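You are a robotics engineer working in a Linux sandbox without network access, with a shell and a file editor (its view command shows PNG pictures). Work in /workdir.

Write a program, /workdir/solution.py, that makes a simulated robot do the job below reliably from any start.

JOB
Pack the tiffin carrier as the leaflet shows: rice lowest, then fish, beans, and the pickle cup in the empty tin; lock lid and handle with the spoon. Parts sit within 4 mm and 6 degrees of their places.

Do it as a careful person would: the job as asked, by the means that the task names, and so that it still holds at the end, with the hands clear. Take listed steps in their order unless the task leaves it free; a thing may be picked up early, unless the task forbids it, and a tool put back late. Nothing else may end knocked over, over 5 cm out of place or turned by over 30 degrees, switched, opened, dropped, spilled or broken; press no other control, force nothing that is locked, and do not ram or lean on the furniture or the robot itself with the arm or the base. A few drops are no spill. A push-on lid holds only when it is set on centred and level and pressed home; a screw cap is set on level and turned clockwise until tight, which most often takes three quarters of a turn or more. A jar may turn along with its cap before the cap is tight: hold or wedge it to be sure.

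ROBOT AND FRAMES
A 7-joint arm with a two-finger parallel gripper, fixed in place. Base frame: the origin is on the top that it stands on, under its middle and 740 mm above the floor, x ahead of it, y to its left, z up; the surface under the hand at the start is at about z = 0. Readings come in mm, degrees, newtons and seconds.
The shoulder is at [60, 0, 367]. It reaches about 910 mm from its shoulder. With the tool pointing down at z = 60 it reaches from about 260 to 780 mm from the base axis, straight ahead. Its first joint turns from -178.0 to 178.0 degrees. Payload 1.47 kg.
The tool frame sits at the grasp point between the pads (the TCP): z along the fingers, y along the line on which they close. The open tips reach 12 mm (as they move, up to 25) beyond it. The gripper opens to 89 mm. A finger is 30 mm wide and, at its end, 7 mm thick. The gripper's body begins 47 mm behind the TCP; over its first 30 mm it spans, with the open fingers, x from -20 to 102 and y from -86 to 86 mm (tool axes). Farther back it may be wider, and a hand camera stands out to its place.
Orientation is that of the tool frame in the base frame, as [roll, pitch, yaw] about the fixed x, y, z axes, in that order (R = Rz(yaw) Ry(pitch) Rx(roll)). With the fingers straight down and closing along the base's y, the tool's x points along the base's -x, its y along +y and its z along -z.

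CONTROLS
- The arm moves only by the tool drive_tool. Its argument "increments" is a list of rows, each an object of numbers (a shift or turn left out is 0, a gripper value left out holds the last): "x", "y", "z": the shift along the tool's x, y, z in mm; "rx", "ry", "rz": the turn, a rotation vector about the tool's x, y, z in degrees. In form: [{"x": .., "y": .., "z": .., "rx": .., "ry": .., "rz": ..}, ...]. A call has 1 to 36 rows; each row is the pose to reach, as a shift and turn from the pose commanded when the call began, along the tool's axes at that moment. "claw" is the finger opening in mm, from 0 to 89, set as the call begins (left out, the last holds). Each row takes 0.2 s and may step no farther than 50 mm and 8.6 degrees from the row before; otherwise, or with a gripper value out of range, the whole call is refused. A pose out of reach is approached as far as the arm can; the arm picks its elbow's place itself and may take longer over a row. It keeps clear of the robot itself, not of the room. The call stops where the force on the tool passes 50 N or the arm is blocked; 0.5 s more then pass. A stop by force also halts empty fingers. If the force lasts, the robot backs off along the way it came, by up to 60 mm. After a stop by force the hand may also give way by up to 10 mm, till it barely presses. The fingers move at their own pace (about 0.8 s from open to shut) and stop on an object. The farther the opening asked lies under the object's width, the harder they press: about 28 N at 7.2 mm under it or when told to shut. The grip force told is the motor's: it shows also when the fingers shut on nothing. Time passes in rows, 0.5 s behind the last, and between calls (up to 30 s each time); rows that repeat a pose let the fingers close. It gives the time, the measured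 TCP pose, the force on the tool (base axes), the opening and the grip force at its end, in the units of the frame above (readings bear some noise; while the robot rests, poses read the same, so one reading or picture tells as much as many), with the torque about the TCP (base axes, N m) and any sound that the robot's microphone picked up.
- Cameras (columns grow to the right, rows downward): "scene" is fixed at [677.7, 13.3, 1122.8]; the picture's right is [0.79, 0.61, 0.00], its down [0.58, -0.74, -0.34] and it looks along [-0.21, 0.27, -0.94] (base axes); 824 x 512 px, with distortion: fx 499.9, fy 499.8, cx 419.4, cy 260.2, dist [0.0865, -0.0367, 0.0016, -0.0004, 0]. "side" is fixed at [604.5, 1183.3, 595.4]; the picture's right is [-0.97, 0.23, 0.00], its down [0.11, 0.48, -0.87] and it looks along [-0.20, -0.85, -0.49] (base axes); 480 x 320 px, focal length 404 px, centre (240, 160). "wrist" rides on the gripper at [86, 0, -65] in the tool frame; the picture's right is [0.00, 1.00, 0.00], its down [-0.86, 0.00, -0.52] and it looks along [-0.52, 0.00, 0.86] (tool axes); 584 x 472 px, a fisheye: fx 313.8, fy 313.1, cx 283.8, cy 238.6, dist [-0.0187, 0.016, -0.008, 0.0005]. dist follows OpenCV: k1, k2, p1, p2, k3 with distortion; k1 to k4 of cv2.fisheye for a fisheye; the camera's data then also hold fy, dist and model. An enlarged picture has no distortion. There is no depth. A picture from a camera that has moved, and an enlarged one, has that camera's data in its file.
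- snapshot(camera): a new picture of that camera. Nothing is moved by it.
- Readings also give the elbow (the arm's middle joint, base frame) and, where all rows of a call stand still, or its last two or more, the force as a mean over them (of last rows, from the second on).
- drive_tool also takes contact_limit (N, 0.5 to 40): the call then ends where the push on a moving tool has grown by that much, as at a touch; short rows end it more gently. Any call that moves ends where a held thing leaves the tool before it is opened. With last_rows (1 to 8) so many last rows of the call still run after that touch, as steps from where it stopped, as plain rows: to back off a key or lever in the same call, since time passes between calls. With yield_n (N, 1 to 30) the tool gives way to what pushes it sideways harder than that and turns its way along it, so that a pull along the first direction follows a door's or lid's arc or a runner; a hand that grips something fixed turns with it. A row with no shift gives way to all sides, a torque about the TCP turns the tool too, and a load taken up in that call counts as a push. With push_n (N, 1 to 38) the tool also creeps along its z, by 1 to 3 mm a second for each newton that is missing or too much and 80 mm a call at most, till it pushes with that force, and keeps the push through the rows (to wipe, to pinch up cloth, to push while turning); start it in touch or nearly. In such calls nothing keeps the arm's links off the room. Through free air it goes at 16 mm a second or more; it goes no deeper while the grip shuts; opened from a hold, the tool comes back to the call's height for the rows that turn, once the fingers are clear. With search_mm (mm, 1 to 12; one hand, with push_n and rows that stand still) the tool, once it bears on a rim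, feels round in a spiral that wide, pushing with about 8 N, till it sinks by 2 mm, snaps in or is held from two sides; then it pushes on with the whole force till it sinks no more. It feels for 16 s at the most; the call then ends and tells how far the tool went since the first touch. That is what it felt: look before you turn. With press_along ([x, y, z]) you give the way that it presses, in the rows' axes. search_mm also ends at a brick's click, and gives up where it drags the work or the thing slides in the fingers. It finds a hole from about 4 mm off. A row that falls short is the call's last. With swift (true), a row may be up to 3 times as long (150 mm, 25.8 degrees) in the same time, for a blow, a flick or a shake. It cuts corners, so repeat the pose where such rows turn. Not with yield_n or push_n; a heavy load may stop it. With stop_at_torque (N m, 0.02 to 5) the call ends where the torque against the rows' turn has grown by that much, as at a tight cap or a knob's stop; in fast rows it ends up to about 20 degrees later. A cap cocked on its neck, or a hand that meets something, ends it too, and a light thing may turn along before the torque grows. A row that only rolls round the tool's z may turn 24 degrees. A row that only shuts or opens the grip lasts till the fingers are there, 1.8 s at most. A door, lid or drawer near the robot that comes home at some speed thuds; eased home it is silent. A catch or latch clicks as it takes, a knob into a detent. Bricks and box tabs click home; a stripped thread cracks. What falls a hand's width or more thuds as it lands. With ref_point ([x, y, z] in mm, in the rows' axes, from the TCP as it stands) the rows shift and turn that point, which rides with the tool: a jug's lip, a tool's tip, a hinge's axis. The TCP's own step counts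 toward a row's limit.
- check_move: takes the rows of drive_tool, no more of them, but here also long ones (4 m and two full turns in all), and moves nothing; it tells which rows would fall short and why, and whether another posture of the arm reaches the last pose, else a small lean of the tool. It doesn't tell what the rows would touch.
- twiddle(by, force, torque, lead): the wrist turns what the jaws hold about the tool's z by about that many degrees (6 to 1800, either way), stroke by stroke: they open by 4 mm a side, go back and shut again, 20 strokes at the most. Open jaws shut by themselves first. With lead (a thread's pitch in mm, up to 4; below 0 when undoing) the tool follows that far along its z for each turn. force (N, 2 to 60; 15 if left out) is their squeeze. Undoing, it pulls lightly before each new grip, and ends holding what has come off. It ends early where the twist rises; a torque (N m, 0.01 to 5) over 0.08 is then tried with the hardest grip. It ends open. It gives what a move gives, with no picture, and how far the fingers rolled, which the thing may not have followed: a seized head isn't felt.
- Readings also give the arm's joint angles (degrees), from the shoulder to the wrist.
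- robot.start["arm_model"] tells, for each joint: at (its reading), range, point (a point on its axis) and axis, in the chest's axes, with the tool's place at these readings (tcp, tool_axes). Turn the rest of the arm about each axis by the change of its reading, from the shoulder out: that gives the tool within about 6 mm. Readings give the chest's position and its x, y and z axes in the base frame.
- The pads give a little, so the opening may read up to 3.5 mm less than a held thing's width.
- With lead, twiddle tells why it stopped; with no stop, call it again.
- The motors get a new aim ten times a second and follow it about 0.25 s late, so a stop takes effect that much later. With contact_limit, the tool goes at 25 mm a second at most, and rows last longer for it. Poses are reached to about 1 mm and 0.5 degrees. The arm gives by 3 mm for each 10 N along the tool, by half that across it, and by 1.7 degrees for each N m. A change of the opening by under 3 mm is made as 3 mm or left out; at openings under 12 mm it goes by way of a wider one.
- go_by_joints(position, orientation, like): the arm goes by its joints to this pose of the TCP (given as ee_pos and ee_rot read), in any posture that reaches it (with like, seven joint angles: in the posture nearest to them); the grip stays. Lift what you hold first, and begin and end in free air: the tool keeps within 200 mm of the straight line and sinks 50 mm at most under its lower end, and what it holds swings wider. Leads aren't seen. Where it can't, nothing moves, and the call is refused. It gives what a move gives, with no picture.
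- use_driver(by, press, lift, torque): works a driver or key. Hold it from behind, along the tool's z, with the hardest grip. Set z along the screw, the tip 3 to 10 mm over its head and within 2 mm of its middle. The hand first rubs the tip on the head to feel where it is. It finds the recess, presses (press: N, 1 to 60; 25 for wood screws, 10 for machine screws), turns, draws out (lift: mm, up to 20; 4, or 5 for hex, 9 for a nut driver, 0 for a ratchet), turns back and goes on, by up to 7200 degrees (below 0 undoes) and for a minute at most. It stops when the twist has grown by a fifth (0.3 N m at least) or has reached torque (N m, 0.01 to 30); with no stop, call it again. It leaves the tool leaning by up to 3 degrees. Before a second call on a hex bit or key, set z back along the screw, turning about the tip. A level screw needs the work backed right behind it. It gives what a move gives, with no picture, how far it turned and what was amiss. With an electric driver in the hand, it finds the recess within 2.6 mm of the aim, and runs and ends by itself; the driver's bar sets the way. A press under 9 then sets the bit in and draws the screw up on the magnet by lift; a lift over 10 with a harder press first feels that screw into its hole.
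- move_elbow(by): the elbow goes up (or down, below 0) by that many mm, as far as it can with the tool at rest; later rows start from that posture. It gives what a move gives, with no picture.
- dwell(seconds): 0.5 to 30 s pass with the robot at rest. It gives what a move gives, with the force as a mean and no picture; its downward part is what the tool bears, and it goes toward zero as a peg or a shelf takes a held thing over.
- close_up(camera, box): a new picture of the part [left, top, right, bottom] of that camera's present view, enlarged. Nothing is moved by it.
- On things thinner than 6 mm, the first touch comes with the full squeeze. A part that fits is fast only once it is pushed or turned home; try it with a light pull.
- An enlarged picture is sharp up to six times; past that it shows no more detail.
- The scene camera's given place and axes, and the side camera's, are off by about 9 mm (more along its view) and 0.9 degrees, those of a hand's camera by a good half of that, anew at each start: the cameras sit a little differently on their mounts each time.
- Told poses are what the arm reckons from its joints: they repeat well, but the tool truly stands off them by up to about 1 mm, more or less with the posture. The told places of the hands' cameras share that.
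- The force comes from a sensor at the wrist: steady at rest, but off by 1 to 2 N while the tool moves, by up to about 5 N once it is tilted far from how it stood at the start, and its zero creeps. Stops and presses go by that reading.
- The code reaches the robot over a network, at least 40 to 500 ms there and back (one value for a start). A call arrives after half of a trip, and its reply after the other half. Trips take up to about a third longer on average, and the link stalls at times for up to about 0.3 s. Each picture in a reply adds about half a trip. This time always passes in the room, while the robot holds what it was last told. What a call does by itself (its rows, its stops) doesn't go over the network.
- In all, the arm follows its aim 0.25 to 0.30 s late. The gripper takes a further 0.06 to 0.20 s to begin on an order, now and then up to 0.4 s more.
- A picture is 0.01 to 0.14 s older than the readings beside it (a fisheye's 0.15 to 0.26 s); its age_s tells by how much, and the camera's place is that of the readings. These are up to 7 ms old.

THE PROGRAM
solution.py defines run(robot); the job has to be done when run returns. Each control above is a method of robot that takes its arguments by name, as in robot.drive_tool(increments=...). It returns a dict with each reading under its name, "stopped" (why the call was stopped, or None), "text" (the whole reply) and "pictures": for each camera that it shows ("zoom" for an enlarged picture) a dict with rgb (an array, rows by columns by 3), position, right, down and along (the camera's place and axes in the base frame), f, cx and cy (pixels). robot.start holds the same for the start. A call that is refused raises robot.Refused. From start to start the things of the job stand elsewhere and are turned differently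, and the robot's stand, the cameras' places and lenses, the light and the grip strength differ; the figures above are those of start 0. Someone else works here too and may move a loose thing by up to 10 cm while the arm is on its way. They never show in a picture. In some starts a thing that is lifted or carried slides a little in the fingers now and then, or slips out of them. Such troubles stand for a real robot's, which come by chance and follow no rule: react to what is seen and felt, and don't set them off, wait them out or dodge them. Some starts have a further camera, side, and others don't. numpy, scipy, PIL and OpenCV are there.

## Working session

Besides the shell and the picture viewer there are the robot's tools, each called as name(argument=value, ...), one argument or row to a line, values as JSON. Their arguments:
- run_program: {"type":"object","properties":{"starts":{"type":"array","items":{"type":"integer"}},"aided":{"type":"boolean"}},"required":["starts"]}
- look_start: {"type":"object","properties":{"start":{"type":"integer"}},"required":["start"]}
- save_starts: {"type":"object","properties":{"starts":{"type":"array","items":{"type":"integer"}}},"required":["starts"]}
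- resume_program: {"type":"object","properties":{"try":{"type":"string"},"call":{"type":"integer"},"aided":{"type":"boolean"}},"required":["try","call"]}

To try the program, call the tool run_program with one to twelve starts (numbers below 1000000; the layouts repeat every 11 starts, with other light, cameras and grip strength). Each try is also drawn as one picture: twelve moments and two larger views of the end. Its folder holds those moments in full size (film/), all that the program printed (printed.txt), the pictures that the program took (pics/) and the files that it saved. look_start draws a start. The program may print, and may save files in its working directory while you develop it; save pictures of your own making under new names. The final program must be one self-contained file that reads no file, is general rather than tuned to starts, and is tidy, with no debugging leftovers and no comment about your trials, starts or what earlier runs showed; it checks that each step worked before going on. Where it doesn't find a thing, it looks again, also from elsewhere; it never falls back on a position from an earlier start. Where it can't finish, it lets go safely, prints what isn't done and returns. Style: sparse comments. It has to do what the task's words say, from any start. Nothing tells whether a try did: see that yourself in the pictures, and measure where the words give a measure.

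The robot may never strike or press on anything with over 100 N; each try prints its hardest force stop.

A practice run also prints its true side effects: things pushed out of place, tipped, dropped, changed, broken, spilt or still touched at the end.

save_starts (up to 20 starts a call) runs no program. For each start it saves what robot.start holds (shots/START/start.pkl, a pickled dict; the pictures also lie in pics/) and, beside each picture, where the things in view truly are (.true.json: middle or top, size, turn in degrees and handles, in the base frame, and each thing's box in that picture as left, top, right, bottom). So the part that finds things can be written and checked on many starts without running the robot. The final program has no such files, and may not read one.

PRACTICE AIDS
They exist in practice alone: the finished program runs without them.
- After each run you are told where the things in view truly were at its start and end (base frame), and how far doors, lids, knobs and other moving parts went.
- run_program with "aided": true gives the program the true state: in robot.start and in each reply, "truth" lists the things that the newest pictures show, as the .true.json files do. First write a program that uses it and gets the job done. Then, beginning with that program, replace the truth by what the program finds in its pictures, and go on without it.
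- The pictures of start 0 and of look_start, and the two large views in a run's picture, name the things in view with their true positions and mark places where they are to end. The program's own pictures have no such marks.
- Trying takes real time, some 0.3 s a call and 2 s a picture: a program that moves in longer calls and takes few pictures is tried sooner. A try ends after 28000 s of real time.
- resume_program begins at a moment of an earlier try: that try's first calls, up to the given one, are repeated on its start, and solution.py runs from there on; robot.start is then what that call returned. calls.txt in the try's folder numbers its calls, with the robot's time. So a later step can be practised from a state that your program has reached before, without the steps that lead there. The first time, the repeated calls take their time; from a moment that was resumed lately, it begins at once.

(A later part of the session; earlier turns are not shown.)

```bash
cd /workdir; cat src/e_plan.py src/f_arm.py
```

```text
# ------------------------------------------------------------------ room for the arm

SHOULDER = np.array([60, 0, 367.0])
UPPER_ARM, FOREARM = 297.7, 351.2
STAND = [box((-140, 140), (-130, 230), (66, 100)), drum(118, (0, 66)), drum(70, (100, 400), pose(60))]
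TABLE = [box((-2000, 2000), (-2000, 2000), (-500, 0))]
BLOCKED = 50.0


def fingertip(opening):
    return np.interp(opening, [30, 48, 60, 89], [25, 23, 21, 12])


def hand_balls(opening):
    """The hand as balls (x, y, z, radius) in the tool frame."""
    tip, y = fingertip(opening), opening / 2
    pairs = [(8, y + 4, tip - 7, 7), (-8, y + 4, tip - 7, 7), (6, y + 8, tip - 25, 11), (-6, y + 8, tip - 25, 11),
             (0, y + 16, tip - 50, 19), (0, 42 + 0.6 * y, -50, 20), (0, 25, -72, 27), (0, 14, -105, 36)]
    return np.vstack([pairs, np.multiply(pairs, [1, -1, 1, 1]),
                      [(0, 0, -145, 47), (0, 0, -195, 50), (0, 0, -247, 52), (90, 0, -76, 25), (62, 0, -105, 14)]])


def hand_solids(opening):
    tip, y = fingertip(opening), opening / 2
    side = [box((-16, 16), (y - 0.5, y + 9), (tip - 55, tip + 1)), box((-16, 16), (y, y + 17), (tip - 60, tip - 18)),
            box((-16, 16), (y + 5, y + 36), (-70, tip - 42)), box((-16, 16), (y + 5, 64 + 0.6 * y), (-70, -30))]
    return side + moved(side, pose(yaw=180)) + [box((-21, 21), (-52, 52), (-85, -46))]


def unit(v):
    return v / norm(v, axis=-1, keepdims=True)


def arm_shape(tools):
    """Wrist and elbow with the elbow on top, and how far the arm is from stretched, folded and leaning back."""
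    z = tools[:, :3, 2]
    flange = tools[:, :3, 3] - 247 * z
    out = unit((flange - SHOULDER) * [1, 1, 0])
    wrist = flange - 76 * unit(out - z * (out * z).sum(1, keepdims=True))
    span = wrist - SHOULDER
    d = norm(span, axis=1)
    rise = (np.arctan2(span[:, 2], (span * out).sum(1))
            + np.arccos(np.clip((UPPER_ARM ** 2 + d ** 2 - FOREARM ** 2) / (2 * UPPER_ARM * d), -1, 1)))
    elbow = SHOULDER + UPPER_ARM * (out * np.cos(rise)[:, None] + np.outer(np.sin(rise), [0, 0, 1]))
    return wrist, elbow, np.c_[641 - d, d - 142, 200 + UPPER_ARM * np.cos(rise)]


def polar(T):
    """A tool pose as bearing, radius, height, spin of the wrist, pitch and roll."""
    x, y, z = T[:3, 3] - SHOULDER * [1, 1, 0]
    yaw, pitch, roll = Rotation.from_matrix(T[:3, :3]).as_euler('ZYX', degrees=True)
    bearing = np.degrees(np.arctan2(y, x))
    return np.array([bearing, np.hypot(x, y), z, wrap(yaw - bearing), pitch, wrap(roll - 180)])


def from_polar(q):
    q = np.atleast_2d(q)
    a = np.radians(q[:, 0])
    T = np.tile(np.eye(4), (len(q), 1, 1))
    T[:, :3, :3] = Rotation.from_euler('ZYX', np.c_[q[:, 0] + q[:, 3], q[:, 4], q[:, 5] + 180], degrees=True).as_matrix()
    T[:, :3, 3] = np.c_[SHOULDER[0] + q[:, 1] * np.cos(a), q[:, 1] * np.sin(a), q[:, 2]]
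    return T


def progress(knots):
    """Way gone at each knot of a polar path; a degree of turn counts as 3 mm or more."""
    step = np.diff(knots, axis=0)
    shift = norm(np.c_[np.radians(step[:, 0]) * np.maximum(knots[1:, 1], knots[:-1, 1]), step[:, 1:3]], axis=1)
    turn = norm(np.c_[step[:, 0] + step[:, 3], step[:, 4:]], axis=1)
    return np.r_[0, np.cumsum(np.hypot(shift, 3 * turn) + 1e-6)]


def along(knots, ways):
    return from_polar(np.stack([np.interp(ways, progress(knots), column) for column in knots.T], 1))


class Room:
    """Obstacles, each as (solids, clearance wished for), as met by the hand and its load."""

    def __init__(self, obstacles, opening, load=()):
        self.obstacles = [solids for solids, _ in obstacles]
        self.wish = np.array([wish for _, wish in obstacles] + [25, 40, 130], float)
        self.load = np.vstack([np.zeros((0, 3)), *map(hull, load)])
        self.balls = np.vstack([hand_balls(opening), np.insert(self.load, 3, 1, axis=1)])

    def clearance(self, tools):
        wrist, elbow, limits = arm_shape(tools)
        forearm = wrist[:, None] + (elbow - wrist)[:, None] * np.linspace(0, 0.6, 4)[:, None]
        points = np.hstack([apply(tools, self.balls[:, :3]), forearm])
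        radii = np.r_[self.balls[:, 3], [52] * 4]
        return np.c_[np.transpose([np.min([(gap(s, points) - radii).min(1) for s in solids], 0)
                                   for solids in self.obstacles]), limits]

    def cramp(self, clearance, least):
        return (np.clip(1 - clearance / self.wish, 0, 2) ** 2 + BLOCKED * (clearance < least)).sum(1)

    def cost(self, *tools):
        """How awkward the worst of these tool poses is; BLOCKED or more if it can't be taken."""
        spin = max(abs(polar(T)[3]) for T in tools)
        return self.cramp(self.clearance(np.array(tools)), 2).max() + 0.2 * (spin / 180) ** 2 + (spin / 175) ** 12

    def route(self, start, goal):
        """Polar knots of a short and roomy way between two polar poses; a load is kept low."""
        ends = self.clearance(from_polar([start, goal])).min(0)
        least = np.minimum(ends, np.minimum(0.6 * self.wish, 22)) - 2
        if (self.clearance(from_polar(goal)) < -3).any():
            raise Trouble('the place is out of reach')

        def price(knots, limit):
            length = progress(knots)[-1]
            if length >= limit:
                return np.inf, False
            tools = along(knots, np.linspace(0, length, int(length / 14) + 3))
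            cramp = self.cramp(self.clearance(tools), least)
            height = apply(tools, self.load)[..., 2].min(1).clip(0).mean() if len(self.load) else 0
            return length * (1 + 8 * cramp.mean() + height / 25), cramp.max() < BLOCKED

        def draft(shares):
            return start + (goal - start) * np.r_[0, shares, 1][:, None]
        best = draft([0.25, 0.5, 0.75])
        lowest, free = price(best, np.inf)
        if free and (lowest < 1.1 * progress(best)[-1] or progress(best)[-1] < 60):
            return best
        for i in range(900):
            if free and i >= (300 if len(self.load) else 120):
                return best
            if i % 300 < 50:
                knots = draft(np.sort(RANDOM.random(3) ** [2, 1, 0.3]))
                knots[1:4, 2] = RANDOM.choice([start[2], goal[2]]) + RANDOM.uniform(0, 160) * RANDOM.random(3)
            else:
                knots = best.copy()
            nudge = RANDOM.normal(size=(3, 4)) * [8, 60, 50, 10] * RANDOM.random((3, 1)) ** 3
            knots[1:4, :4] += nudge
            knots[1:4, 3] = np.clip(knots[1:4, 3], min(start[3], goal[3], -150), max(start[3], goal[3], 150))
            cost, clear = price(knots, lowest)
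            if cost < lowest:
                best, lowest, free = knots, cost, clear
        if not free:
            raise Trouble('no free way')
        return best

# ------------------------------------------------------------------ the robot

class Arm:
    def __init__(self, robot):
        self.robot = robot
        self.read(robot.start)
        self.lens = View(robot.start['pictures']['wrist'])
        self.mount = inv(self.tool) @ self.lens.told
        self.correction = np.eye(4)

    def read(self, reply):
        self.tool = pose(*reply['ee_pos'], *reply['ee_rot'][::-1])
        self.opening, self.force = reply['grip_width'], np.array(reply['ft_force'], float)
        self.joints, self.elbow = reply['joint angles'], np.array(reply['elbow'], float)

    def drive(self, path, **options):
        """Runs a row for each pose. False if the robot stopped early."""
        path = list(path)
        while path:
            rows = [untwist(inv(self.tool) @ T) for T in path[:34]]
            rows = rows[:next((i for i, row in enumerate(rows) if norm(row[3:]) > 160), len(rows))]
            aim, path = path[len(rows) - 1], path[len(rows):]
            rows += [] if path else rows[-1:] * 2
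            reply = self.robot.drive_tool(
                increments=[dict(zip(('x', 'y', 'z', 'rx', 'ry', 'rz'), row.tolist())) for row in rows], **options)
            self.read(reply)
            if reply['stopped']:
                return False
            shift, turn = apart(self.tool, aim)
            if shift > 9 or turn > 3:
                raise Trouble('the arm fell short')
        return True

    def line(self, goal, step=15, **options):
        shift, turn = apart(self.tool, goal)
        n = int(max(shift / step, turn / min(6, step / 2))) + 1
        way = untwist(inv(self.tool) @ goal)
        return self.drive([self.tool @ twist(way * (i + 1) / n) for i in range(n)], **options)

    def settle(self, goal, step=15):
        for _ in range(3):
            shift, turn = apart(self.tool, goal)
            if shift < 0.35 and turn < 0.2:
                return
            if not self.line(goal, step):
                raise Trouble('the arm was stopped')

    def travel(self, goal, room):
        start = polar(self.tool)
        start[3] = wrap(start[3] + self.joints[6]) - self.joints[6]
        knots = room.route(start, polar(goal))
        length = progress(knots)[-1]
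        ways, speed = [0], 0
        while ways[-1] < length:
            speed = min(speed + 6, 24, 4 + np.sqrt(8 * (length - ways[-1])))
            ways.append(ways[-1] + speed)
        path = along(knots, ways[1:])
        for leg in np.array_split(path, len(path) // 30 + 1):
            if not self.drive(leg):
                raise Trouble('the arm was stopped')
            self.raise_elbow()

    def raise_elbow(self):
        if arm_shape(self.tool[None])[1][0, 2] - self.elbow[2] > 15 and abs(self.joints[6]) < 150:
            self.read(self.robot.move_elbow(by=300))

    def tangled(self):
        return abs(self.joints[2]) > 40 or abs(self.joints[4]) > 60

    def untangle(self):
        """Back to the plain posture; only for an empty hand in free air."""
        bearing, _, _, spin, _, _ = polar(self.tool)
        if self.tangled():
            turn = Rotation.from_matrix(self.tool[:3, :3]).as_euler('xyz', degrees=True)
            self.read(self.robot.go_by_joints(position=self.tool[:3, 3].tolist(), orientation=turn.tolist(),
                                              like=[float(bearing), 0, 0, 110, 0, 70, float(-spin)]))

    def grip(self, opening):
        self.read(self.robot.drive_tool(increments=[{}] * 4, claw=float(opening)))

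    def preview(self, tool, blockers=()):
        """The hand camera's view from this tool pose, to judge what it would show."""
        view = View(self.lens.picture, blockers=moved([*hand_solids(self.opening), *blockers], tool))
        view.camera = tool @ self.mount @ self.correction
        return view

    def scene(self):
        return View(self.robot.snapshot(camera='scene')['pictures']['scene'])

    def snapshot(self, blockers=()):
        picture = self.robot.snapshot(camera='wrist')['pictures']['wrist']
        return View(picture, self.correction, self.preview(self.tool, blockers).blockers)

    def close_up(self, points, margin, blockers=()):
        """An enlarged picture of these points from the hand camera, with margin mm around them."""
        view = self.preview(self.tool, blockers)
        uv = view.project(np.vstack([points + step for step in margin * np.vstack([np.eye(3), -np.eye(3)])]))
        low, high = np.clip(uv.min(0), 0, view.size - 60), np.clip(uv.max(0), 0, view.size)
        corners = [*map(int, low), *map(int, np.maximum(high, low + 60))]
        picture = self.robot.close_up(camera='wrist', box=corners)['pictures']['zoom']
        return View(picture, self.correction, view.blockers)
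```

```bash
cd /workdir; head -c 29000 src/g_job.py
```

```text
# ------------------------------------------------------------------ the job

def hold(x, y, z, depth, yaw=0, lean=0, roll=0):
    """Tool pose that has a thing's point (x, y, z) between the pads, depth beyond the TCP."""
    return pose(x, y, z, yaw, lean, 180 + roll) @ pose(z=-depth)


def lifted(T, height):
    return pose(z=height) @ T


# seat: height in the carrier; then the jaws' opening before, during (asked and read) and after the grip.
Part = namedtuple('Part', 'seat opening squeeze width release grips')
TIN_GRIPS = [hold(0, y, 45 + abs(lean) / 6, 9, yaw, lean) for y, yaw, lean in product((-47.4, 47.4), (0, 180), (0, 9, -9))]
PARTS = {
    **{name: Part(4 + 40 * i, 26, 0, 5.5, 18, TIN_GRIPS) for i, name in enumerate(('rice', 'fish', 'beans', 'empty'))},
    'cup': Part(129, 68, 45.5, 47.6, 57, [hold(0, 0, 22, 14, *a) for a in product(range(0, 360, 30), (0, 14, -14))]),
    'lid': Part(164, 40, 14, 17.6, 34, [hold(0, 0, 20 + abs(lean) / 4, 19, yaw, lean)
                                       for yaw, lean in product(range(0, 360, 30), (0, 12, -12))]),
    'handle': Part(177, 40, 13, 16.8, 34, [hold(0, 0, 52, 14, *a) for a in
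                                          product((0, 180), (0, 14, -14, 27, -27), (0, 14, -14, 27, -27))]),
    'spoon': Part(186, 50, 24, 28.7, 42, [hold(72.4, 0, 7, 14, 0, 15)]),
}
SPOON_SHIFT, REST_HEIGHT, SURE = 14.5, 14.2, 0.42
UPRIGHTS = SHAPES['frame'].solids[1:]
REST = [box((-74, 48), (-19, 19), (-REST_HEIGHT, 5))]


def threaded(side, pitch, depth):
    """The spoon on the carrier with its tip depth past the near window; it levels out as it goes in."""
    return (pose(yaw=side) @ pose(54.7, 0, 193.8, pitch=pitch * np.clip(1 - depth / 40, 0, 1))
            @ pose(93.2 - depth, 0, -6.25))


class Job:
    def __init__(self, robot):
        self.robot, self.arm = robot, Arm(robot)
        self.at, self.packed = {}, {}
        self.held, self.grasp = None, None
        self.rest = None

    # ---- what is where

    def carrier(self):
        """The frame with what is packed on it."""
        frame = SHAPES['frame']
        top = [name for name in self.packed if name != 'cup'][-1:]
        top += ['lid'] * (top == ['handle'])
        round_top = [name for name in self.packed if name not in ('cup', 'handle', 'spoon')][-1:]
        patches = [(colour, z + PARTS[name].seat, points) for name in round_top
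                   for colour, z, points in SHAPES[name].patches if colour != 'plain']
        return Shape(np.vstack([frame.edges, *(shifted(SHAPES[name].edges, self.packed[name]) for name in top)]),
                     frame.solids + [s for name, T in self.packed.items() for s in moved(SHAPES[name].solids, T)],
                     patches or frame.patches)

    def shape(self, name):
        return self.carrier() if name == 'frame' else SHAPES[name]

    def load(self):
        return moved(SHAPES[self.held].solids, self.grasp) if self.held else []

    def around(self, *skip, wish=30):
        wishes = dict(frame=wish, leaflet=45)
        fixed = [(STAND, 25)] + ([] if self.rest is None or 'spoon' in skip else [(moved(REST, self.rest), 15)])
        return fixed + [(moved(self.shape(name).solids, T), wishes.get(name, 25))
                        for name, T in self.at.items() if name not in (*skip, self.held)]

    def room(self):
        return Room(self.around(wish=80) + [(TABLE, 18 if self.held else 90)], self.arm.opening, self.load())

    def travel(self, goal):
        self.arm.travel(goal, self.room())

    def candidates(self, view, name):
        shape = self.shape(name)
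        return view.search(shape.patches, shape.turns, REST_HEIGHT * (name == 'spoon'), 8 if name == 'leaflet' else 4)

    def survey(self):
        """Rough places of all loose things, from as many lookouts as it takes."""
        names = [name for name in SHAPES if name not in self.packed and name != self.held]
        middle, found = polar(self.at['frame'])[0], []
        for turn in (-20, 20, -45, 0):
            lookout = from_polar([middle + turn, 450, 380, 0, -20, 0])[0]
            if self.held:
                lookout = from_polar([middle + turn, 450, 380, 0, *polar(self.arm.tool)[4:]])[0]
            self.travel(lookout)
            if not self.held:
                self.arm.untangle()
            near, far = ({name: self.candidates(view, name) for name in names}
                         for view in (self.arm.snapshot(self.load()), self.arm.scene()))
            offsets = [near[n][0][1][:3, 3] - far[n][0][1][:3, 3] for n in names if near[n][0][0] > 0.5 < far[n][0][0]]
            offsets = [offset for offset in offsets if norm(offset) < 50]
            offset = pose(*np.median(offsets, 0)) if offsets else np.eye(4)
            found += [(score, name, T) for name in names for score, T in near[name]]
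            found += [(score, name, offset @ T) for name in names for score, T in far[name]]
            best = {}
            for score, name, T in sorted(found, key=lambda item: -item[0]):
                if name not in best and all(norm(T[:2, 3] - other[:2, 3]) > 45 for _, other in best.values()):
                    best[name] = score, T
            for name, (score, T) in best.items():
                known = name in self.at and self.at[name][0, 0] != 1 and norm(self.at[name][:2, 3] - T[:2, 3]) < 15
                known |= name == 'frame' and bool(self.packed) and norm(self.at[name][:2, 3] - T[:2, 3]) > 140
                if score > 0.3 and not known:
                    self.at[name] = T
            if len(best) == len(names) and min(score for score, _ in best.values()) > 0.55:
                return

    def viewpoint(self, name, spins=(0, 60, -60, 120, -120), angle=14):
        """A tool pose from which the hand camera sees the thing at that angle from the fingers."""
        target = self.at[name] @ pose(z=110 if name == 'frame' else 25)
        bearing, room, options = polar(target)[0], self.room(), []
        for spin, lean, far in product(spins, (-14, 0, 14, -28), (0, 60)):
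            tool = (pose(*target[:3, 3], bearing + spin, lean, 180) @ pose(pitch=-angle)
                    @ pose(z=-(310 if name == 'frame' else 270) - far) @ pose(pitch=angle) @ pose(*-self.arm.mount[:3, 3]))
            options.append((room.cost(tool) + ((lean + angle) / 45) ** 2 + far / 400, tool))
        return min(options, key=lambda option: option[0])[1]

    def measure(self, name, spread=3.0, any_turn=False):
        """Fits a standing thing in a close-up from where the hand is."""
        shape, guess = self.shape(name), self.at[name]
        view = self.arm.close_up(apply(guess, shape.edges[:, :3]), 8 + 2 * spread, self.load())
        if name != 'frame' and 'frame' in self.at:
            view.blockers += moved(self.carrier().solids if guess[2, 3] < 20 else UPRIGHTS, self.at['frame'])
        if any_turn and len(shape.turns) == 1 and name != 'cup':
            guess, spread = fit_any_turn(view, shape.edges, shape.solids, guess).pose, 1.5
        rise = 1.5 * spread if name == 'spoon' else 0.7
        result = fit(view, shape.edges, shape.solids, guess, [spread, spread, rise, 0, 0, spread * (name != 'cup')])
        if name == 'frame' and self.packed and result.support > SURE:
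            result = fit(view, SHAPES['frame'].edges, shape.solids, result.pose, [1, 1, 0.5, 0, 0, 1])
        if result.support > SURE:
            self.at[name] = lifted(result.pose, (guess[2, 3] - result.pose[2, 3]) * (name != 'spoon'))
        return view, result

    def spot(self, name):
        """Looks for the thing from where the hand is, near its last known place first."""
        last = self.at[name]
        found = [(score - norm(T[:2, 3] - last[:2, 3]) / 1000, T)
                 for score, T in self.candidates(self.arm.snapshot(self.load()), name) if score > 0.3]
        for _, T in sorted(found, key=lambda item: -item[0])[:2]:
            self.at[name] = T
            if self.measure(name, 5, any_turn=True)[1].support > SURE:
                return True
        self.at[name] = last
        return False

    def find(self, name):
        for attempt in range(2):
            if attempt or name not in self.at:
                self.survey()
            if name in self.at:
                self.travel(self.viewpoint(name))
                if self.spot(name):
                    return
        raise Trouble(f'the {name} is not to be seen')

    def calibrate(self):
        """Finds how the hand camera really sits on its mount, from views of the bare frame."""
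        shape, shots = SHAPES['frame'], []
        for spin, angle in ((0, 22), (95, 22), (95, 6), (-95, 14)):
            self.travel(self.viewpoint('frame', (spin,), angle))
            view = self.arm.close_up(apply(self.at['frame'], shape.edges[:, :3]), 25)
            rough = fit(view, shape.edges, shape.solids, self.at['frame'], [5, 5, 3, 0.5, 0.5, 2])
            shots.append((view, fit(view, shape.edges, shape.solids, rough.pose, [1, 1, 2, 0.5, 0.5, 0.5])))
            if shots[-1][1].support < SURE:
                raise Trouble('the frame has moved')

        def misses(x):
            rows = [x[:6] / [3, 3, 4, 0.5, 0.5, 0.5]]
            for view, result in shots:
                frame = self.at['frame'] @ pose(x[6], x[7], 0, x[8])
                seen = inv(view.camera) @ result.pose
                error = untwist(inv(frame @ pose(z=110)) @ view.told @ twist(x[:6]) @ seen @ pose(z=110))
                rows.append(error / [0.4, 0.4, 0.6, 0.15, 0.15, 0.2])
            return np.concatenate(rows)
        solution = least_squares(misses, np.zeros(9), loss='soft_l1')
        if np.abs(solution.fun).max() > 8:
            raise Trouble('the frame has moved')
        self.arm.correction = twist(solution.x[:6])
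        self.at['frame'] = self.at['frame'] @ pose(*solution.x[6:8], 0, solution.x[8])

    # ---- taking

    def placings(self, name, grasp):
        """Ways to bring a part held like this to its seat, as (cost, its poses on the carrier from first to last)."""
        part, frame = PARTS[name], self.at['frame']
        room = Room(self.around('frame', name) + [(moved(UPRIGHTS, frame), 15)], part.release)
        if name == 'spoon':
            ways = [(-pitch / 40, [threaded(side, pitch, depth) for depth in (-22, 0, 20, 40, 147.9 - SPOON_SHIFT)])
                    for side, pitch in product((0, 180), (0, -8, -15, -22))]
        else:
            ways = [(0, [pose(z=z, yaw=yaw) for z in (222, 180, part.seat)])
                    for yaw in range(0, 360, 30 if name == 'cup' else 180)]
        return sorted(((extra + room.cost(*(frame @ T @ inv(grasp) for T in way)), way) for extra, way in ways),
                      key=lambda option: option[0])

    def pick_cost(self, name, at, grip):
        obstacles = self.around(name) if at[2, 3] < 20 else self.around(name, 'frame') + [(moved(UPRIGHTS, self.at['frame']), 15)]
        tool = at @ grip
        lean = np.degrees(np.arccos(np.clip(-grip[2, 2], -1, 1)))
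        return Room(obstacles, PARTS[name].opening).cost(tool, tool @ pose(z=-45), lifted(tool, 20)) + lean / 40

    def best_grip(self, name, at):
        options = sorted(((self.pick_cost(name, at, grip), grip) for grip in PARTS[name].grips), key=lambda o: o[0])
        return min(((cost + self.placings(name, inv(grip))[0][0], grip) for cost, grip in options[:12]), key=lambda o: o[0])

    def reach_down(self, name, grip, opening):
        """Puts the open fingers at their place on the thing, after a last look."""
        arm = self.arm
        arm.grip(opening)
        self.travel(self.at[name] @ grip @ pose(z=-45))
        if self.measure(name)[1].support < SURE:
            raise Trouble(f'the {name} has moved')
        goal = self.at[name] @ grip
        arm.settle(goal @ pose(z=-45))
        if not arm.line(goal, 4, contact_limit=4):
            raise Trouble(f'the fingers met something at the {name}')

    def take(self, name, grip):
        arm, part = self.arm, PARTS[name]
        self.reach_down(name, grip, part.opening)
        arm.grip(part.squeeze)
        self.held, self.grasp = name, inv(grip)
        if not self.still_held():
            self.held = None
            arm.grip(part.opening)
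            raise Trouble(f'the fingers missed the {name}')
        height = self.at[name][2, 3]
        arm.line(lifted(arm.tool, 20 if height < 20 else 222 - height), 6)
        self.check_grasp()

    def still_held(self):
        part = PARTS[self.held]
        return (part.squeeze + part.width) / 2 < self.arm.opening < part.width + 3

    def check_grasp(self):
        """Measures how the part sits in the fingers; gives how far that has changed."""
        arm, shape = self.arm, SHAPES[self.held]
        if not self.still_held():
            raise Trouble(f'the {self.held} slipped out')
        guess = arm.tool @ self.grasp
        view = arm.close_up(apply(guess, shape.edges[:, :3]), 12)
        results = [fit(view, shape.edges, shape.solids, lifted(guess, -drop), np.multiply([2, 0.7, 2, 1, 2, 1.5], wide), arm.tool)
                   for drop, wide in ((0, 0.5), (0, 1.5), (4, 1), (8, 1), (4, 3))]
        result = max(results, key=lambda r: r.support - 0.004 * apart(guess, r.pose)[0])
        result = fit(view, shape.edges, shape.solids, result.pose, [1, 0.5, 1, 0.7, 1, 1], arm.tool)
        if result.support < SURE:
            raise Trouble(f'the {self.held} is not seen in the fingers')
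        self.grasp = inv(arm.tool) @ result.pose
        return norm(apply(guess, shape.edges[:, :3]) - apply(result.pose, shape.edges[:, :3]), axis=1).max()

    def drag_nearer(self, name):
        """Draws a tin that is beyond a proper grip toward the base, with the fingers loosely round its wall."""
        at = self.at[name]
        out = pose(*at[:3, 3], polar(at)[0])
        options = []
        for yaw, roll in ((90, -26), (-90, 26)):
            grip = inv(at) @ out @ hold(-50, 0, 45, 9, yaw, 0, roll)
            room = Room(self.around(name), 26, moved(SHAPES[name].solids, inv(grip)))
            for swerve, way in product((0, 20, -20, 40, -40), (130, 100, 70, 45)):
                shift = pose(*(out @ pose(yaw=swerve))[:3, 0] * -way)
                path = [pose(*shift[:3, 3] * part) @ at @ grip for part in (0, 0.5, 1)]
                left = max(0, polar(shift @ at)[1] - 680)
                options.append((room.cost(*path) + left / 30 + abs(swerve) / 200, grip, shift))
        cost, grip, shift = min(options, key=lambda option: option[0])
        if cost >= BLOCKED:
            raise Trouble(f'the {name} is out of reach')
        self.reach_down(name, grip, 26)
        self.arm.line(shift @ self.arm.tool, 4, contact_limit=8)
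        self.arm.line(self.arm.tool @ pose(z=-50), 8)
        self.at[name] = shift @ at

    def return_spoon(self):
        """Lays the spoon on its rest the way round in which it can be taken for locking."""
        homes = [self.rest, self.rest @ pose(x=-26, yaw=180)]
        grips = [hold(72.4, 0, 7, 14, yaw, lean) for yaw, lean in product((0, 180), (0, 12, -12))]
        cost, grip, home = min(((self.pick_cost('spoon', self.at['spoon'], grip) + self.pick_cost('spoon', home, grip)
                                 + self.best_grip('spoon', home)[0], grip, home) for grip, home in product(grips, homes)),
                               key=lambda option: option[0])
        if cost >= BLOCKED:
            raise Trouble('the spoon is out of reach')
        self.take('spoon', grip)
        self.set_down(home)

    # ---- placing

    def let_go(self, place=None):
        self.at[self.held] = self.arm.tool @ self.grasp if place is None else place
        self.arm.grip(PARTS[self.held].release)
        self.held = None

    def set_down(self, place):
        arm = self.arm
        self.travel(lifted(place, 20) @ inv(self.grasp))
        self.check_grasp()
        arm.settle(lifted(place, 20) @ inv(self.grasp))
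        arm.line(lifted(place, -0.5) @ inv(self.grasp), 2, contact_limit=3)
        self.let_go(place)
        arm.line(arm.tool @ pose(z=-45), 8)

    def sight(self, above):
        """Measures the frame afresh, from a place near this tool pose where the load doesn't hide it."""
        for attempt in range(3):
            if attempt:
                self.survey()
            carrier, frame, room, options = self.carrier(), self.at['frame'], self.room(), []
            points = apply(frame, SHAPES['frame'].edges[::3, :3])
            for x, y, z in product((20, 50, 80), (-70, -35, 0, 35, 70), (15, 45)):
                tool = above.copy()
                tool[:3, 3] = (pose(*frame[:2, 3], above[2, 3] + z, heading(above)) @ pose(-x, -y))[:3, 3]
                seen = self.arm.preview(tool, self.load()).sees(points, moved(carrier.solids, frame)).mean()
                options.append((0.3 * room.cost(tool) - 4 * seen + apart(tool, above)[0] / 200, tool))
            self.travel(min(options, key=lambda option: option[0])[1])
            if self.measure('frame')[1].support > SURE or self.spot('frame'):
                return
        raise Trouble('the frame is not to be seen')

    def aim(self, place):
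        """Brings the held part to a pose on the carrier, following any slide in the fingers."""
        for _ in range(3):
            self.arm.settle(self.at['frame'] @ place @ inv(self.grasp), 8)
            if self.check_grasp() < 0.8:
                break
        self.arm.settle(self.at['frame'] @ place @ inv(self.grasp), 8)

    def approach(self, name):
        """Carries the held part to the start of its way into the carrier; gives that way."""
        for _ in range(3):
            frame = self.at['frame']
            cost, way = self.placings(name, self.grasp)[0]
            if cost >= BLOCKED:
                raise Trouble(f'no way to bring the {name} into the carrier')
            self.sight(frame @ (pose(z=250, yaw=heading(way[0])) if name == 'spoon' else way[0]) @ inv(self.grasp))
            self.check_grasp()
            if max(apart(frame, self.at['frame'])) < 10:
                if name == 'spoon':
                    self.travel(self.at['frame'] @ way[0] @ inv(self.grasp))
                self.aim(way[0])
                return way
        raise Trouble('the frame keeps moving')

    def lower(self, name):
        """Lowers the held part over the uprights onto its seat and lets it go."""
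        arm = self.arm
        for _ in range(4):
            top, _, seat = self.approach(name)
            start, goal = arm.tool, self.at['frame'] @ seat @ inv(self.grasp)
            legs = [(max(165 - seat[2, 3], 8), 3, 4), (8, 5, 4), (-4, 1.5, 5)]
            for height, step, limit in legs:
                if not arm.line(lifted(goal, height), step, contact_limit=limit):
                    break
            if not self.still_held():
                raise Trouble(f'the {name} slipped out')
            if (arm.tool @ self.grasp)[2, 3] > seat[2, 3] + 2:
                self.check_grasp()
            seated = (arm.tool @ self.grasp)[2, 3] < seat[2, 3] + 2
            if seated:
                self.let_go()
            arm.line(lifted(arm.tool, start[2, 3] - arm.tool[2, 3]), 12 if seated else 5)
            if seated:
                return seat
        raise Trouble(f'the {name} does not go down')

    def lock(self):
        """Slides the held spoon through both windows and lets it go."""
        arm = self.arm
        for _ in range(4):
            way = self.approach('spoon')
            side, pitch = wrap(heading(way[-1]), 360), polar(way[0])[4]
            self.aim_at_window(way[0], side)
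            done = [-22]

            def push(depth, step, limit=3):
                path = [self.at['frame'] @ threaded(side, pitch, d) @ inv(self.grasp)
                        for d in np.linspace(done[-1], depth, int(abs(depth - done[-1]) / step) + 2)[1:]]
                done.append(depth)
                return arm.drive(path, contact_limit=limit)
            free = arm.force
            for depth, step in ((-6, 4), (12, 1.5), (100, 3), (122, 1.5), (147.9 - SPOON_SHIFT, 2)):
                if not push(depth, step) or norm((arm.force - free)[:2]) > 2.5:
                    break
                if depth in (-6, 100):
                    self.aim(threaded(side, pitch, depth))
            else:
                arm.line(lifted(arm.tool, -1.2), 1)
                self.let_go()
                arm.line(arm.tool @ pose(z=-45), 6)
                return pose(z=PARTS['spoon'].seat, yaw=side) @ pose(SPOON_SHIFT)
            done.append(93.2 + 54.7 - (inv(self.at['frame'] @ pose(yaw=side)) @ arm.tool @ self.grasp)[0, 3])
            push(-22, 3, 15)
        raise Trouble('the spoon does not go through')

    def aim_at_window(self, place, side):
        """Measures the near window in the same view as the spoon's tip, and lines them up."""
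        window = self.at['frame'] @ pose(yaw=side) @ pose(54.7, 0, 194)
        view = self.arm.close_up(window[None, :3, 3], 32, self.load())
        result = fit(view, SHAPES['frame'].edges, self.carrier().solids, self.at['frame'], [0.3, 1.5, 1.5, 0, 0, 0], window)
        if result.support > SURE:
            self.at['frame'] = result.pose
        self.arm.settle(self.at['frame'] @ place @ inv(self.grasp), 4)

    def check_seat(self, name, seat):
        """Looks at the carrier from above; the part counts as packed only if it sits at its place."""
        shape = SHAPES[name]
        self.at['frame'] = lifted(self.at['frame'], -self.at['frame'][2, 3])
        self.packed[name] = seat
        del self.at[name]
        self.travel(self.viewpoint('frame'))
        frame = self.measure('frame')[1]
        del self.packed[name]
        place = (frame.pose if frame.support > SURE else self.at['frame']) @ seat
        view = self.arm.close_up(apply(place, shape.edges[:, :3]), 12)
        view.blockers += moved(UPRIGHTS, self.at['frame'])
        if name == 'spoon':
            view.blockers += moved(SHAPES['handle'].solids[1:], self.at['frame'] @ self.packed['handle'])
        result = fit(view, shape.edges, shape.solids, place, [2, 2, 0.3, 1, 1, 2 * (name != 'cup')])
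        shift, turn = apart(place, result.pose)
        if result.support < SURE or shift > 3.5 or turn > 5:
            self.at[name] = result.pose
            raise Trouble(f'the {name} does not sit at its place')
        self.packed[name] = seat

    # ---- the steps

    def prepare(self):
        arm = self.arm
        arm.line(lifted(arm.tool, 380 - arm.tool[2, 3]), 20)
        score, T = self.candidates(View(self.robot.start['pictures']['scene']), 'frame')[0]
        self.at['frame'] = T if score > 0.5 else pose(*arm.tool[:2, 3])
        self.survey()
        self.persist(lambda: (self.find('frame'), self.calibrate()))

    def pack(self, name):
        for _ in range(4):
            if self.arm.tangled():
                self.travel(from_polar([polar(self.arm.tool)[0], 450, 400, 0, -20, 0])[0])
                self.arm.untangle()
            self.find(name)
            if name == 'spoon' and self.rest is None:
                self.rest = self.at[name]
            cost, grip = self.best_grip(name, self.at[name])
            if cost < BLOCKED:
                self.take(name, grip)
                return self.check_seat(name, self.lock() if name == 'spoon' else self.lower(name))
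            if name == 'spoon':
                self.return_spoon()
            elif PARTS[name].grips is TIN_GRIPS:
                self.drag_nearer(name)
            else:
                break
        raise Trouble(f'the {name} is out of reach')

    def persist(self, step):
        for tries_left in range(2, -1, -1):
            try:
                return step()
            except (Trouble, self.robot.Refused) as trouble:
                print(f'Trouble: {trouble}.')
                self.free_hand()
                if not tries_left:
                    raise

    def free_hand(self):
        """Sets down what is still held where it was taken, and draws the hand back."""
        arm = self.arm
        if self.held and self.still_held():
            self.set_down(self.at[self.held])
        elif self.held:
            self.at[self.held] = pose(*(arm.tool @ self.grasp)[:2, 3])
            self.held = None
        if self.room().clearance(arm.tool[None])[0, :-3].min() < 10:
            arm.line(arm.tool @ pose(z=-50), 8)


def run(robot):
    job = Job(robot)
    try:
        job.prepare()
        for name in PARTS:
            job.persist(lambda: job.pack(name))
        print('The carrier is packed and locked.')
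    except (Trouble, robot.Refused) as trouble:
        print(f'Not done ({trouble}):', ', '.join(name for name in PARTS if name not in job.packed))
```

```bash
cd /workdir; cat dev/build.py dev/dbg.py dev/resume.py dev/vv.py dev/t_sp3.py; ls runs; ls runs/013_start2 | head -30
```

```text
import glob,sys
s='\n'.join(open(f).read().rstrip('\n')+'\n' for f in sorted(glob.glob('/workdir/src/*.py')))
s=s.replace('\n\n# -----','\n\n\n# -----').replace('\n\n\n\n','\n\n\n').replace('\n\n\n\n','\n\n\n')
open('/workdir/dev/sol.py','w').write(s)
if len(sys.argv)>1:
    if sys.argv[1]!='final': s+='\n\n'+open(sys.argv[1]).read()
    open('/workdir/solution.py','w').write(s)
# ---- development tracing (never part of the final file)
import pickle as _pk, time as _time, inspect as _insp, traceback as _tb
np.set_printoptions(precision=1, suppress=True, linewidth=200)
_LAST = [None]; _N = [0]; _J = [None]; _TRUTH = {}; _T0 = _time.time(); _CLK = [0, 0]
_SH = {'carrier frame': 'frame', 'rice tin': 'rice', 'chilli fish tin': 'fish', 'bean tin': 'beans', 'empty tin': 'empty', 'pickle cup': 'cup', 'carrier lid': 'lid', 'carrying handle': 'handle', 'locking spoon': 'spoon', 'leaflet': 'leaflet'}
def _show(T): return np.r_[T[:3, 3], Rotation.from_matrix(T[:3, :3]).as_euler('ZYX', degrees=True)]
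_print = print
def _log(*a):
    with open('log.txt', 'a') as f: _print('[%d %.0f]' % (_CLK[1], _CLK[0]), *a, file=f)
def print(*a): _log(*a); _print(*a)
class _Robot:
    def __init__(s, r): s.r = r; s.start = r.start; s.Refused = r.Refused
    def __getattr__(s, k):
        def f(**kw):
            r = getattr(s.r, k)(**kw); _CLK[0] = r.get('clock', _CLK[0]); _CLK[1] += 1
            for t in r.get('truth') or []:
                n = _SH.get(t['name'], t['name']); new = (t['centre'][:2], t['foot_top_z'][0], t['yaw'], t['tilt'])
                if n in _TRUTH and _J[0] and n != _J[0].held and (norm(np.subtract(new[0], _TRUTH[n][0])) > 3 or abs(new[1] - _TRUTH[n][1]) > 3) and n != _LAST[0]:
                    _log('  ** MOVED', n, _TRUTH[n], '->', new)
                _TRUTH[n] = new
            if _J[0] and _J[0].held: _LAST[0] = _J[0].held
            if r.get('stopped') or 'short' in r.get('text', '') or 'sound' in r.get('text', '') or 'heard' in r.get('text', ''):
                _log('  !', k, r.get('stopped'), [l for l in r['text'].split('\n') if 'short' in l or 'sound' in l or 'heard' in l], r['ee_pos'], 'F', r['ft_force'], 'w', r['grip_width'], 'q', np.round(r['joint angles']))
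            if k in ('move_elbow', 'go_by_joints'): _log('  ', k, np.round(r['joint angles']))
            return r
        return f
_fit = fit
def fit(view, edges, solids, guess, spread, pivot=None):
    r = _fit(view, edges, solids, guess, spread, pivot)
    who = [f.function for f in _insp.stack(0)[1:4] if f.function[0] not in '<_']
    if not hasattr(view, 'n'):
        _N[0] += 1; view.n = _N[0]; view.fits = []
    view.fits.append(dict(edges=edges, solids=[tuple(s) for s in solids], guess=guess, spread=spread, pivot=pivot, fit=tuple(r), who=who))
    p = dict(view.picture); p['rgb'] = cv2.imencode('.jpg', p['rgb'], [1, 98, cv2.IMWRITE_JPEG_SAMPLING_FACTOR, cv2.IMWRITE_JPEG_SAMPLING_FACTOR_444])[1]
    j = _J[0]
    _pk.dump(dict(pic=p, camera=view.camera, blockers=[tuple(s) for s in view.blockers], fits=view.fits, tool=j.arm.tool, held=j.held, packed=list(j.packed), truth=dict(_TRUTH)), open('v%03d.pkl' % view.n, 'wb'))
    view.last = r
    return r
def _wrap(cls, name, after):
    old = getattr(cls, name)
    def new(self, *a, **k):
        try: r = old(self, *a, **k)
        except Trouble as e:
            _log('  x', name, e); raise
        after(self, r, *a, **k); return r
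    setattr(cls, name, new)
def _m(j, r, name, *a, **k): _log('measure', name, 'v%d' % getattr(r[0], 'n', 0), '%.2f' % r[1].support, _show(r[1].pose)[:4], _TRUTH.get(name, ''))
_wrap(Job, 'measure', _m)
_wrap(Job, 'survey', lambda j, r: _log('survey', {n: (T[:2, 3].round().tolist(), round(heading(T))) for n, T in j.at.items()}))
_wrap(Job, 'calibrate', lambda j, r: _log('calib', untwist(j.arm.correction) * [1, 1, 1, 10, 10, 10], _show(j.at['frame'])[:4]))
_wrap(Job, 'check_grasp', lambda j, r: _log('grasp', j.held, 'v%d' % _N[0], 'd=%.1f' % r, 'off', untwist(j.grasp @ j._grip), 'at', _show(j.arm.tool @ j.grasp), _TRUTH.get(j.held, ''), 'F', j.arm.force, 'w', j.arm.opening))
_take = Job.take
def _t(j, name, grip):
    j._grip = grip; _log('take', name, 'polar', polar(j.at[name] @ grip)); return _take(j, name, grip)
Job.take = _t
_lg = Job.let_go
def _l(j, *a):
    _log('let go', j.held, _show(inv(j.at['frame']) @ j.arm.tool @ j.grasp), 'F', j.arm.force, 'q', np.round(j.arm.joints)); _lg(j, *a)
Job.let_go = _l
_ap = apart
def apart(A, B):
    if _insp.stack(0)[1].function == 'check_seat': _log('seat v%d' % _N[0], untwist(inv(A) @ B))
    return _ap(A, B)
_wrap(Job, 'aim_at_window', lambda j, r, *a: _log('window v%d' % _N[0], _show(j.at['frame'])[:4], 'polar', polar(j.arm.tool)))
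_wrap(Job, 'drag_nearer', lambda j, r, n: _log('dragged', _show(j.at[n])[:4]))
_cand = Job.candidates
def _c(j, view, name):
    r = _cand(j, view, name)
    if not hasattr(view, 'sc'):
        view.sc = []; _N[0] += 1; view.k = _N[0]
        p = dict(view.picture); p['rgb'] = cv2.imencode('.jpg', p['rgb'], [1, 98, cv2.IMWRITE_JPEG_SAMPLING_FACTOR, cv2.IMWRITE_JPEG_SAMPLING_FACTOR_444])[1]
        _pk.dump(dict(pic=p, camera=view.camera, blockers=[tuple(s) for s in view.blockers], fits=[], tool=j.arm.tool, held=j.held, packed=list(j.packed), truth=dict(_TRUTH)), open('v%03d.pkl' % view.k, 'wb'))
    view.sc.append('%s %.2f' % (name, r[0][0]))
    if name == 'leaflet' or 'spot' in [f.function for f in _insp.stack(0)[1:3]]: _log('search v%d' % view.k, view.picture.get('model'), *view.sc)
    return r
Job.candidates = _c
_init = Job.__init__
def _i(j, robot): _J[0] = j; _init(j, robot)
Job.__init__ = _i
_run = run
def run(robot):
    try: _run(_Robot(robot))
    except Exception: print(_tb.format_exc())
    _log('real time %.0f' % (_time.time() - _T0))
# resume.py RUN CALL [experiment.py]: builds solution.py that goes on from that call
import sys,re,glob,subprocess,numpy as np
run,call=sys.argv[1],int(sys.argv[2])
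d=glob.glob(f'/workdir/runs/{run}*')[0]; f=glob.glob(d+'/log.txt') or [d+'/printed.txt']
num=lambda s:[float(x) for x in s.split()]
packed={}; cal=fr=None; at={}; last=None
for l in open(f[0]):
    m=re.match(r'\[(\d+) \d+\] (.*)',l)
    if not m: continue
    if int(m[1])>call: break
    t=m[2]
    if t.startswith('calib'): cal=num(re.findall(r'\[([^\]]*)\]',t)[0])
    if t.startswith('survey'): at.update(eval(t[7:]))
    if t.startswith('measure frame') and float(t.split()[3])>.42: fr=num(re.findall(r'\[([^\]]*)\]',t)[0])
    if t.startswith('let go'): last=t.split()[2]
    if t.startswith('seat'): packed[last]=1
subprocess.run(['python3','/workdir/dev/build.py','/workdir/dev/dbg.py'])
s=open('/workdir/solution.py').read()
s+=f'''
def _prep(j):
    j.arm.correction = twist(np.array({cal}) / [1, 1, 1, 10, 10, 10])
    j.at = {{n: pose(*p, REST_HEIGHT * (n == 'spoon'), a + 1e-3) for n, (p, a) in {at}.items() if n not in {list(packed)}}}
    j.at['frame'] = pose({fr[0]}, {fr[1]}, 0, {fr[3]})
    j.packed = {{n: pose(z=PARTS[n].seat) for n in {list(packed)}}}
    _log('calib', np.array({cal})); _log('survey', {at})
Job.prepare = _prep
_pack = Job.pack
Job.pack = lambda j, n: None if n in j.packed else _pack(j, n)
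_run2 = run
def run(robot):
    st = robot.drive_tool(increments=[{{}}]); st = dict(st); st['pictures'] = dict(robot.snapshot(camera='wrist')['pictures'])
    class R:
        start = st; Refused = robot.Refused
        def __getattr__(s, k): return getattr(robot, k)
    _CLK[1] = {call} + 2
    _run2(R())
'''
if len(sys.argv)>3: s+=open(sys.argv[3]).read()
open('/workdir/solution.py','w').write(s)
import sys,pickle,glob; sys.path.insert(0,'/workdir/dev')
from tv import *
def loadv(run,n):
    d=pickle.load(open(glob.glob(f'/workdir/runs/{run}*/v{n:03d}.pkl')[0],'rb'))
    p=dict(d['pic']); p['rgb']=cv2.imdecode(p['rgb'],1)
    v=View(p,blockers=[Solid(*s) for s in d['blockers']]); v.camera=d['camera']; v.d=d
    for f in d['fits']:
        f['solids']=[Solid(*s) for s in f['solids']]; f['fit']=Fit(*f['fit'])
    return v
if __name__=='__main__':
    run=sys.argv[1]; ims=[]
    for a in sys.argv[2:]:
        n,_,i=a.partition(':'); v=loadv(run,int(n)); F=v.d['fits']
        k=min(760/v.size[0],620/v.size[1])
        if F and i!='r':
            f=F[int(i or -1)]; ims.append(overlay(v,f['edges'],f['solids'],f['fit'],k,f"v{n} {f['who'][0]}"))
            print(n,f['who'],show(f['guess']),show(f['fit'].pose),f['fit'].support)
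        else: ims.append(cv2.resize(v.picture['rgb'][:,:,::-1],None,fx=k,fy=k,interpolation=cv2.INTER_CUBIC))
    tile(ims,min(len(ims),2),'/workdir/pics/o.png')
from vv import *
import re
S=SHAPES['spoon']
BOWL=np.vstack([outline(circle(22.6*k,8,48,15.1*k,72.4),0,step=9) for k in (1,.93)])
SHAFT=outline(level(SPOON_SIDE + [(x, -y) for x, y in SPOON_SIDE[::-1]], 7.5),0,step=5)
G=PARTS['spoon'].grips[0]
def run_(v,edges,grasp,yaw):
    tool=v.d['tool']; guess=tool@grasp; piv=guess@pose(72.4,0,7)
    R=[fit(v,edges,S.solids,lifted(piv@pose(pitch=-sag)@inv(piv)@guess,-drop),[1.5,.4,1.5,.7,1.5,yaw],piv) for drop,sag in product((0,4,8),(0,5))]
    r=max(R,key=lambda r:r.support-.004*apart(guess,r.pose)[0])
    r=fit(v,edges,S.solids,r.pose,[1,.4,1,.5,1,yaw],r.pose@pose(72.4,0,7))
    return r
for run,ns in [('013_start0',[93]),('013_start1',[98,100,101,105,107,108,112,114,115]),('013_start2',[97,99,100,101,103,104,105,106,107]),('013_start3',[78,80,81,82,83,85,86,87,89,90,91,92]),('014',range(1,19,2))]:
    for n in ns:
        v=loadv(run,n); o=[]
        for e,yaw in ((np.vstack([BOWL,SHAFT]),.7),(BOWL,0)):
            t=time.time(); r=run_(v,e,inv(G),yaw); P=pose(72.4,0,7)
            d=show(inv(v.d['tool']@inv(G)@P)@r.pose@P); o.append('%s %.2f'%(np.round(d,1),r.support))
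        tr=v.d['truth'].get('spoon'); print(run[-6:],n,*o,'| world pitch %.1f'%show(r.pose)[4],tr[3],'%.1fs'%(time.time()-t))
002_start1
003_start3
004_start3
005_start3
006_start10
007_start3
008_start4
011_start0
012_start0
012_start1
013_start0
013_start1
013_start2
013_start3
014_start2
calls.txt
film
film.png
pics
printed.txt
solution.py
v001.pkl
v002.pkl
v003.pkl
v004.pkl
v005.pkl
v006.pkl
v007.pkl
v008.pkl
v009.pkl
v010.pkl
v011.pkl
v012.pkl
v013.pkl
v014.pkl
v015.pkl
v016.pkl
v017.pkl
v018.pkl
v019.pkl
v020.pkl
v021.pkl
v022.pkl
v023.pkl
v024.pkl
```

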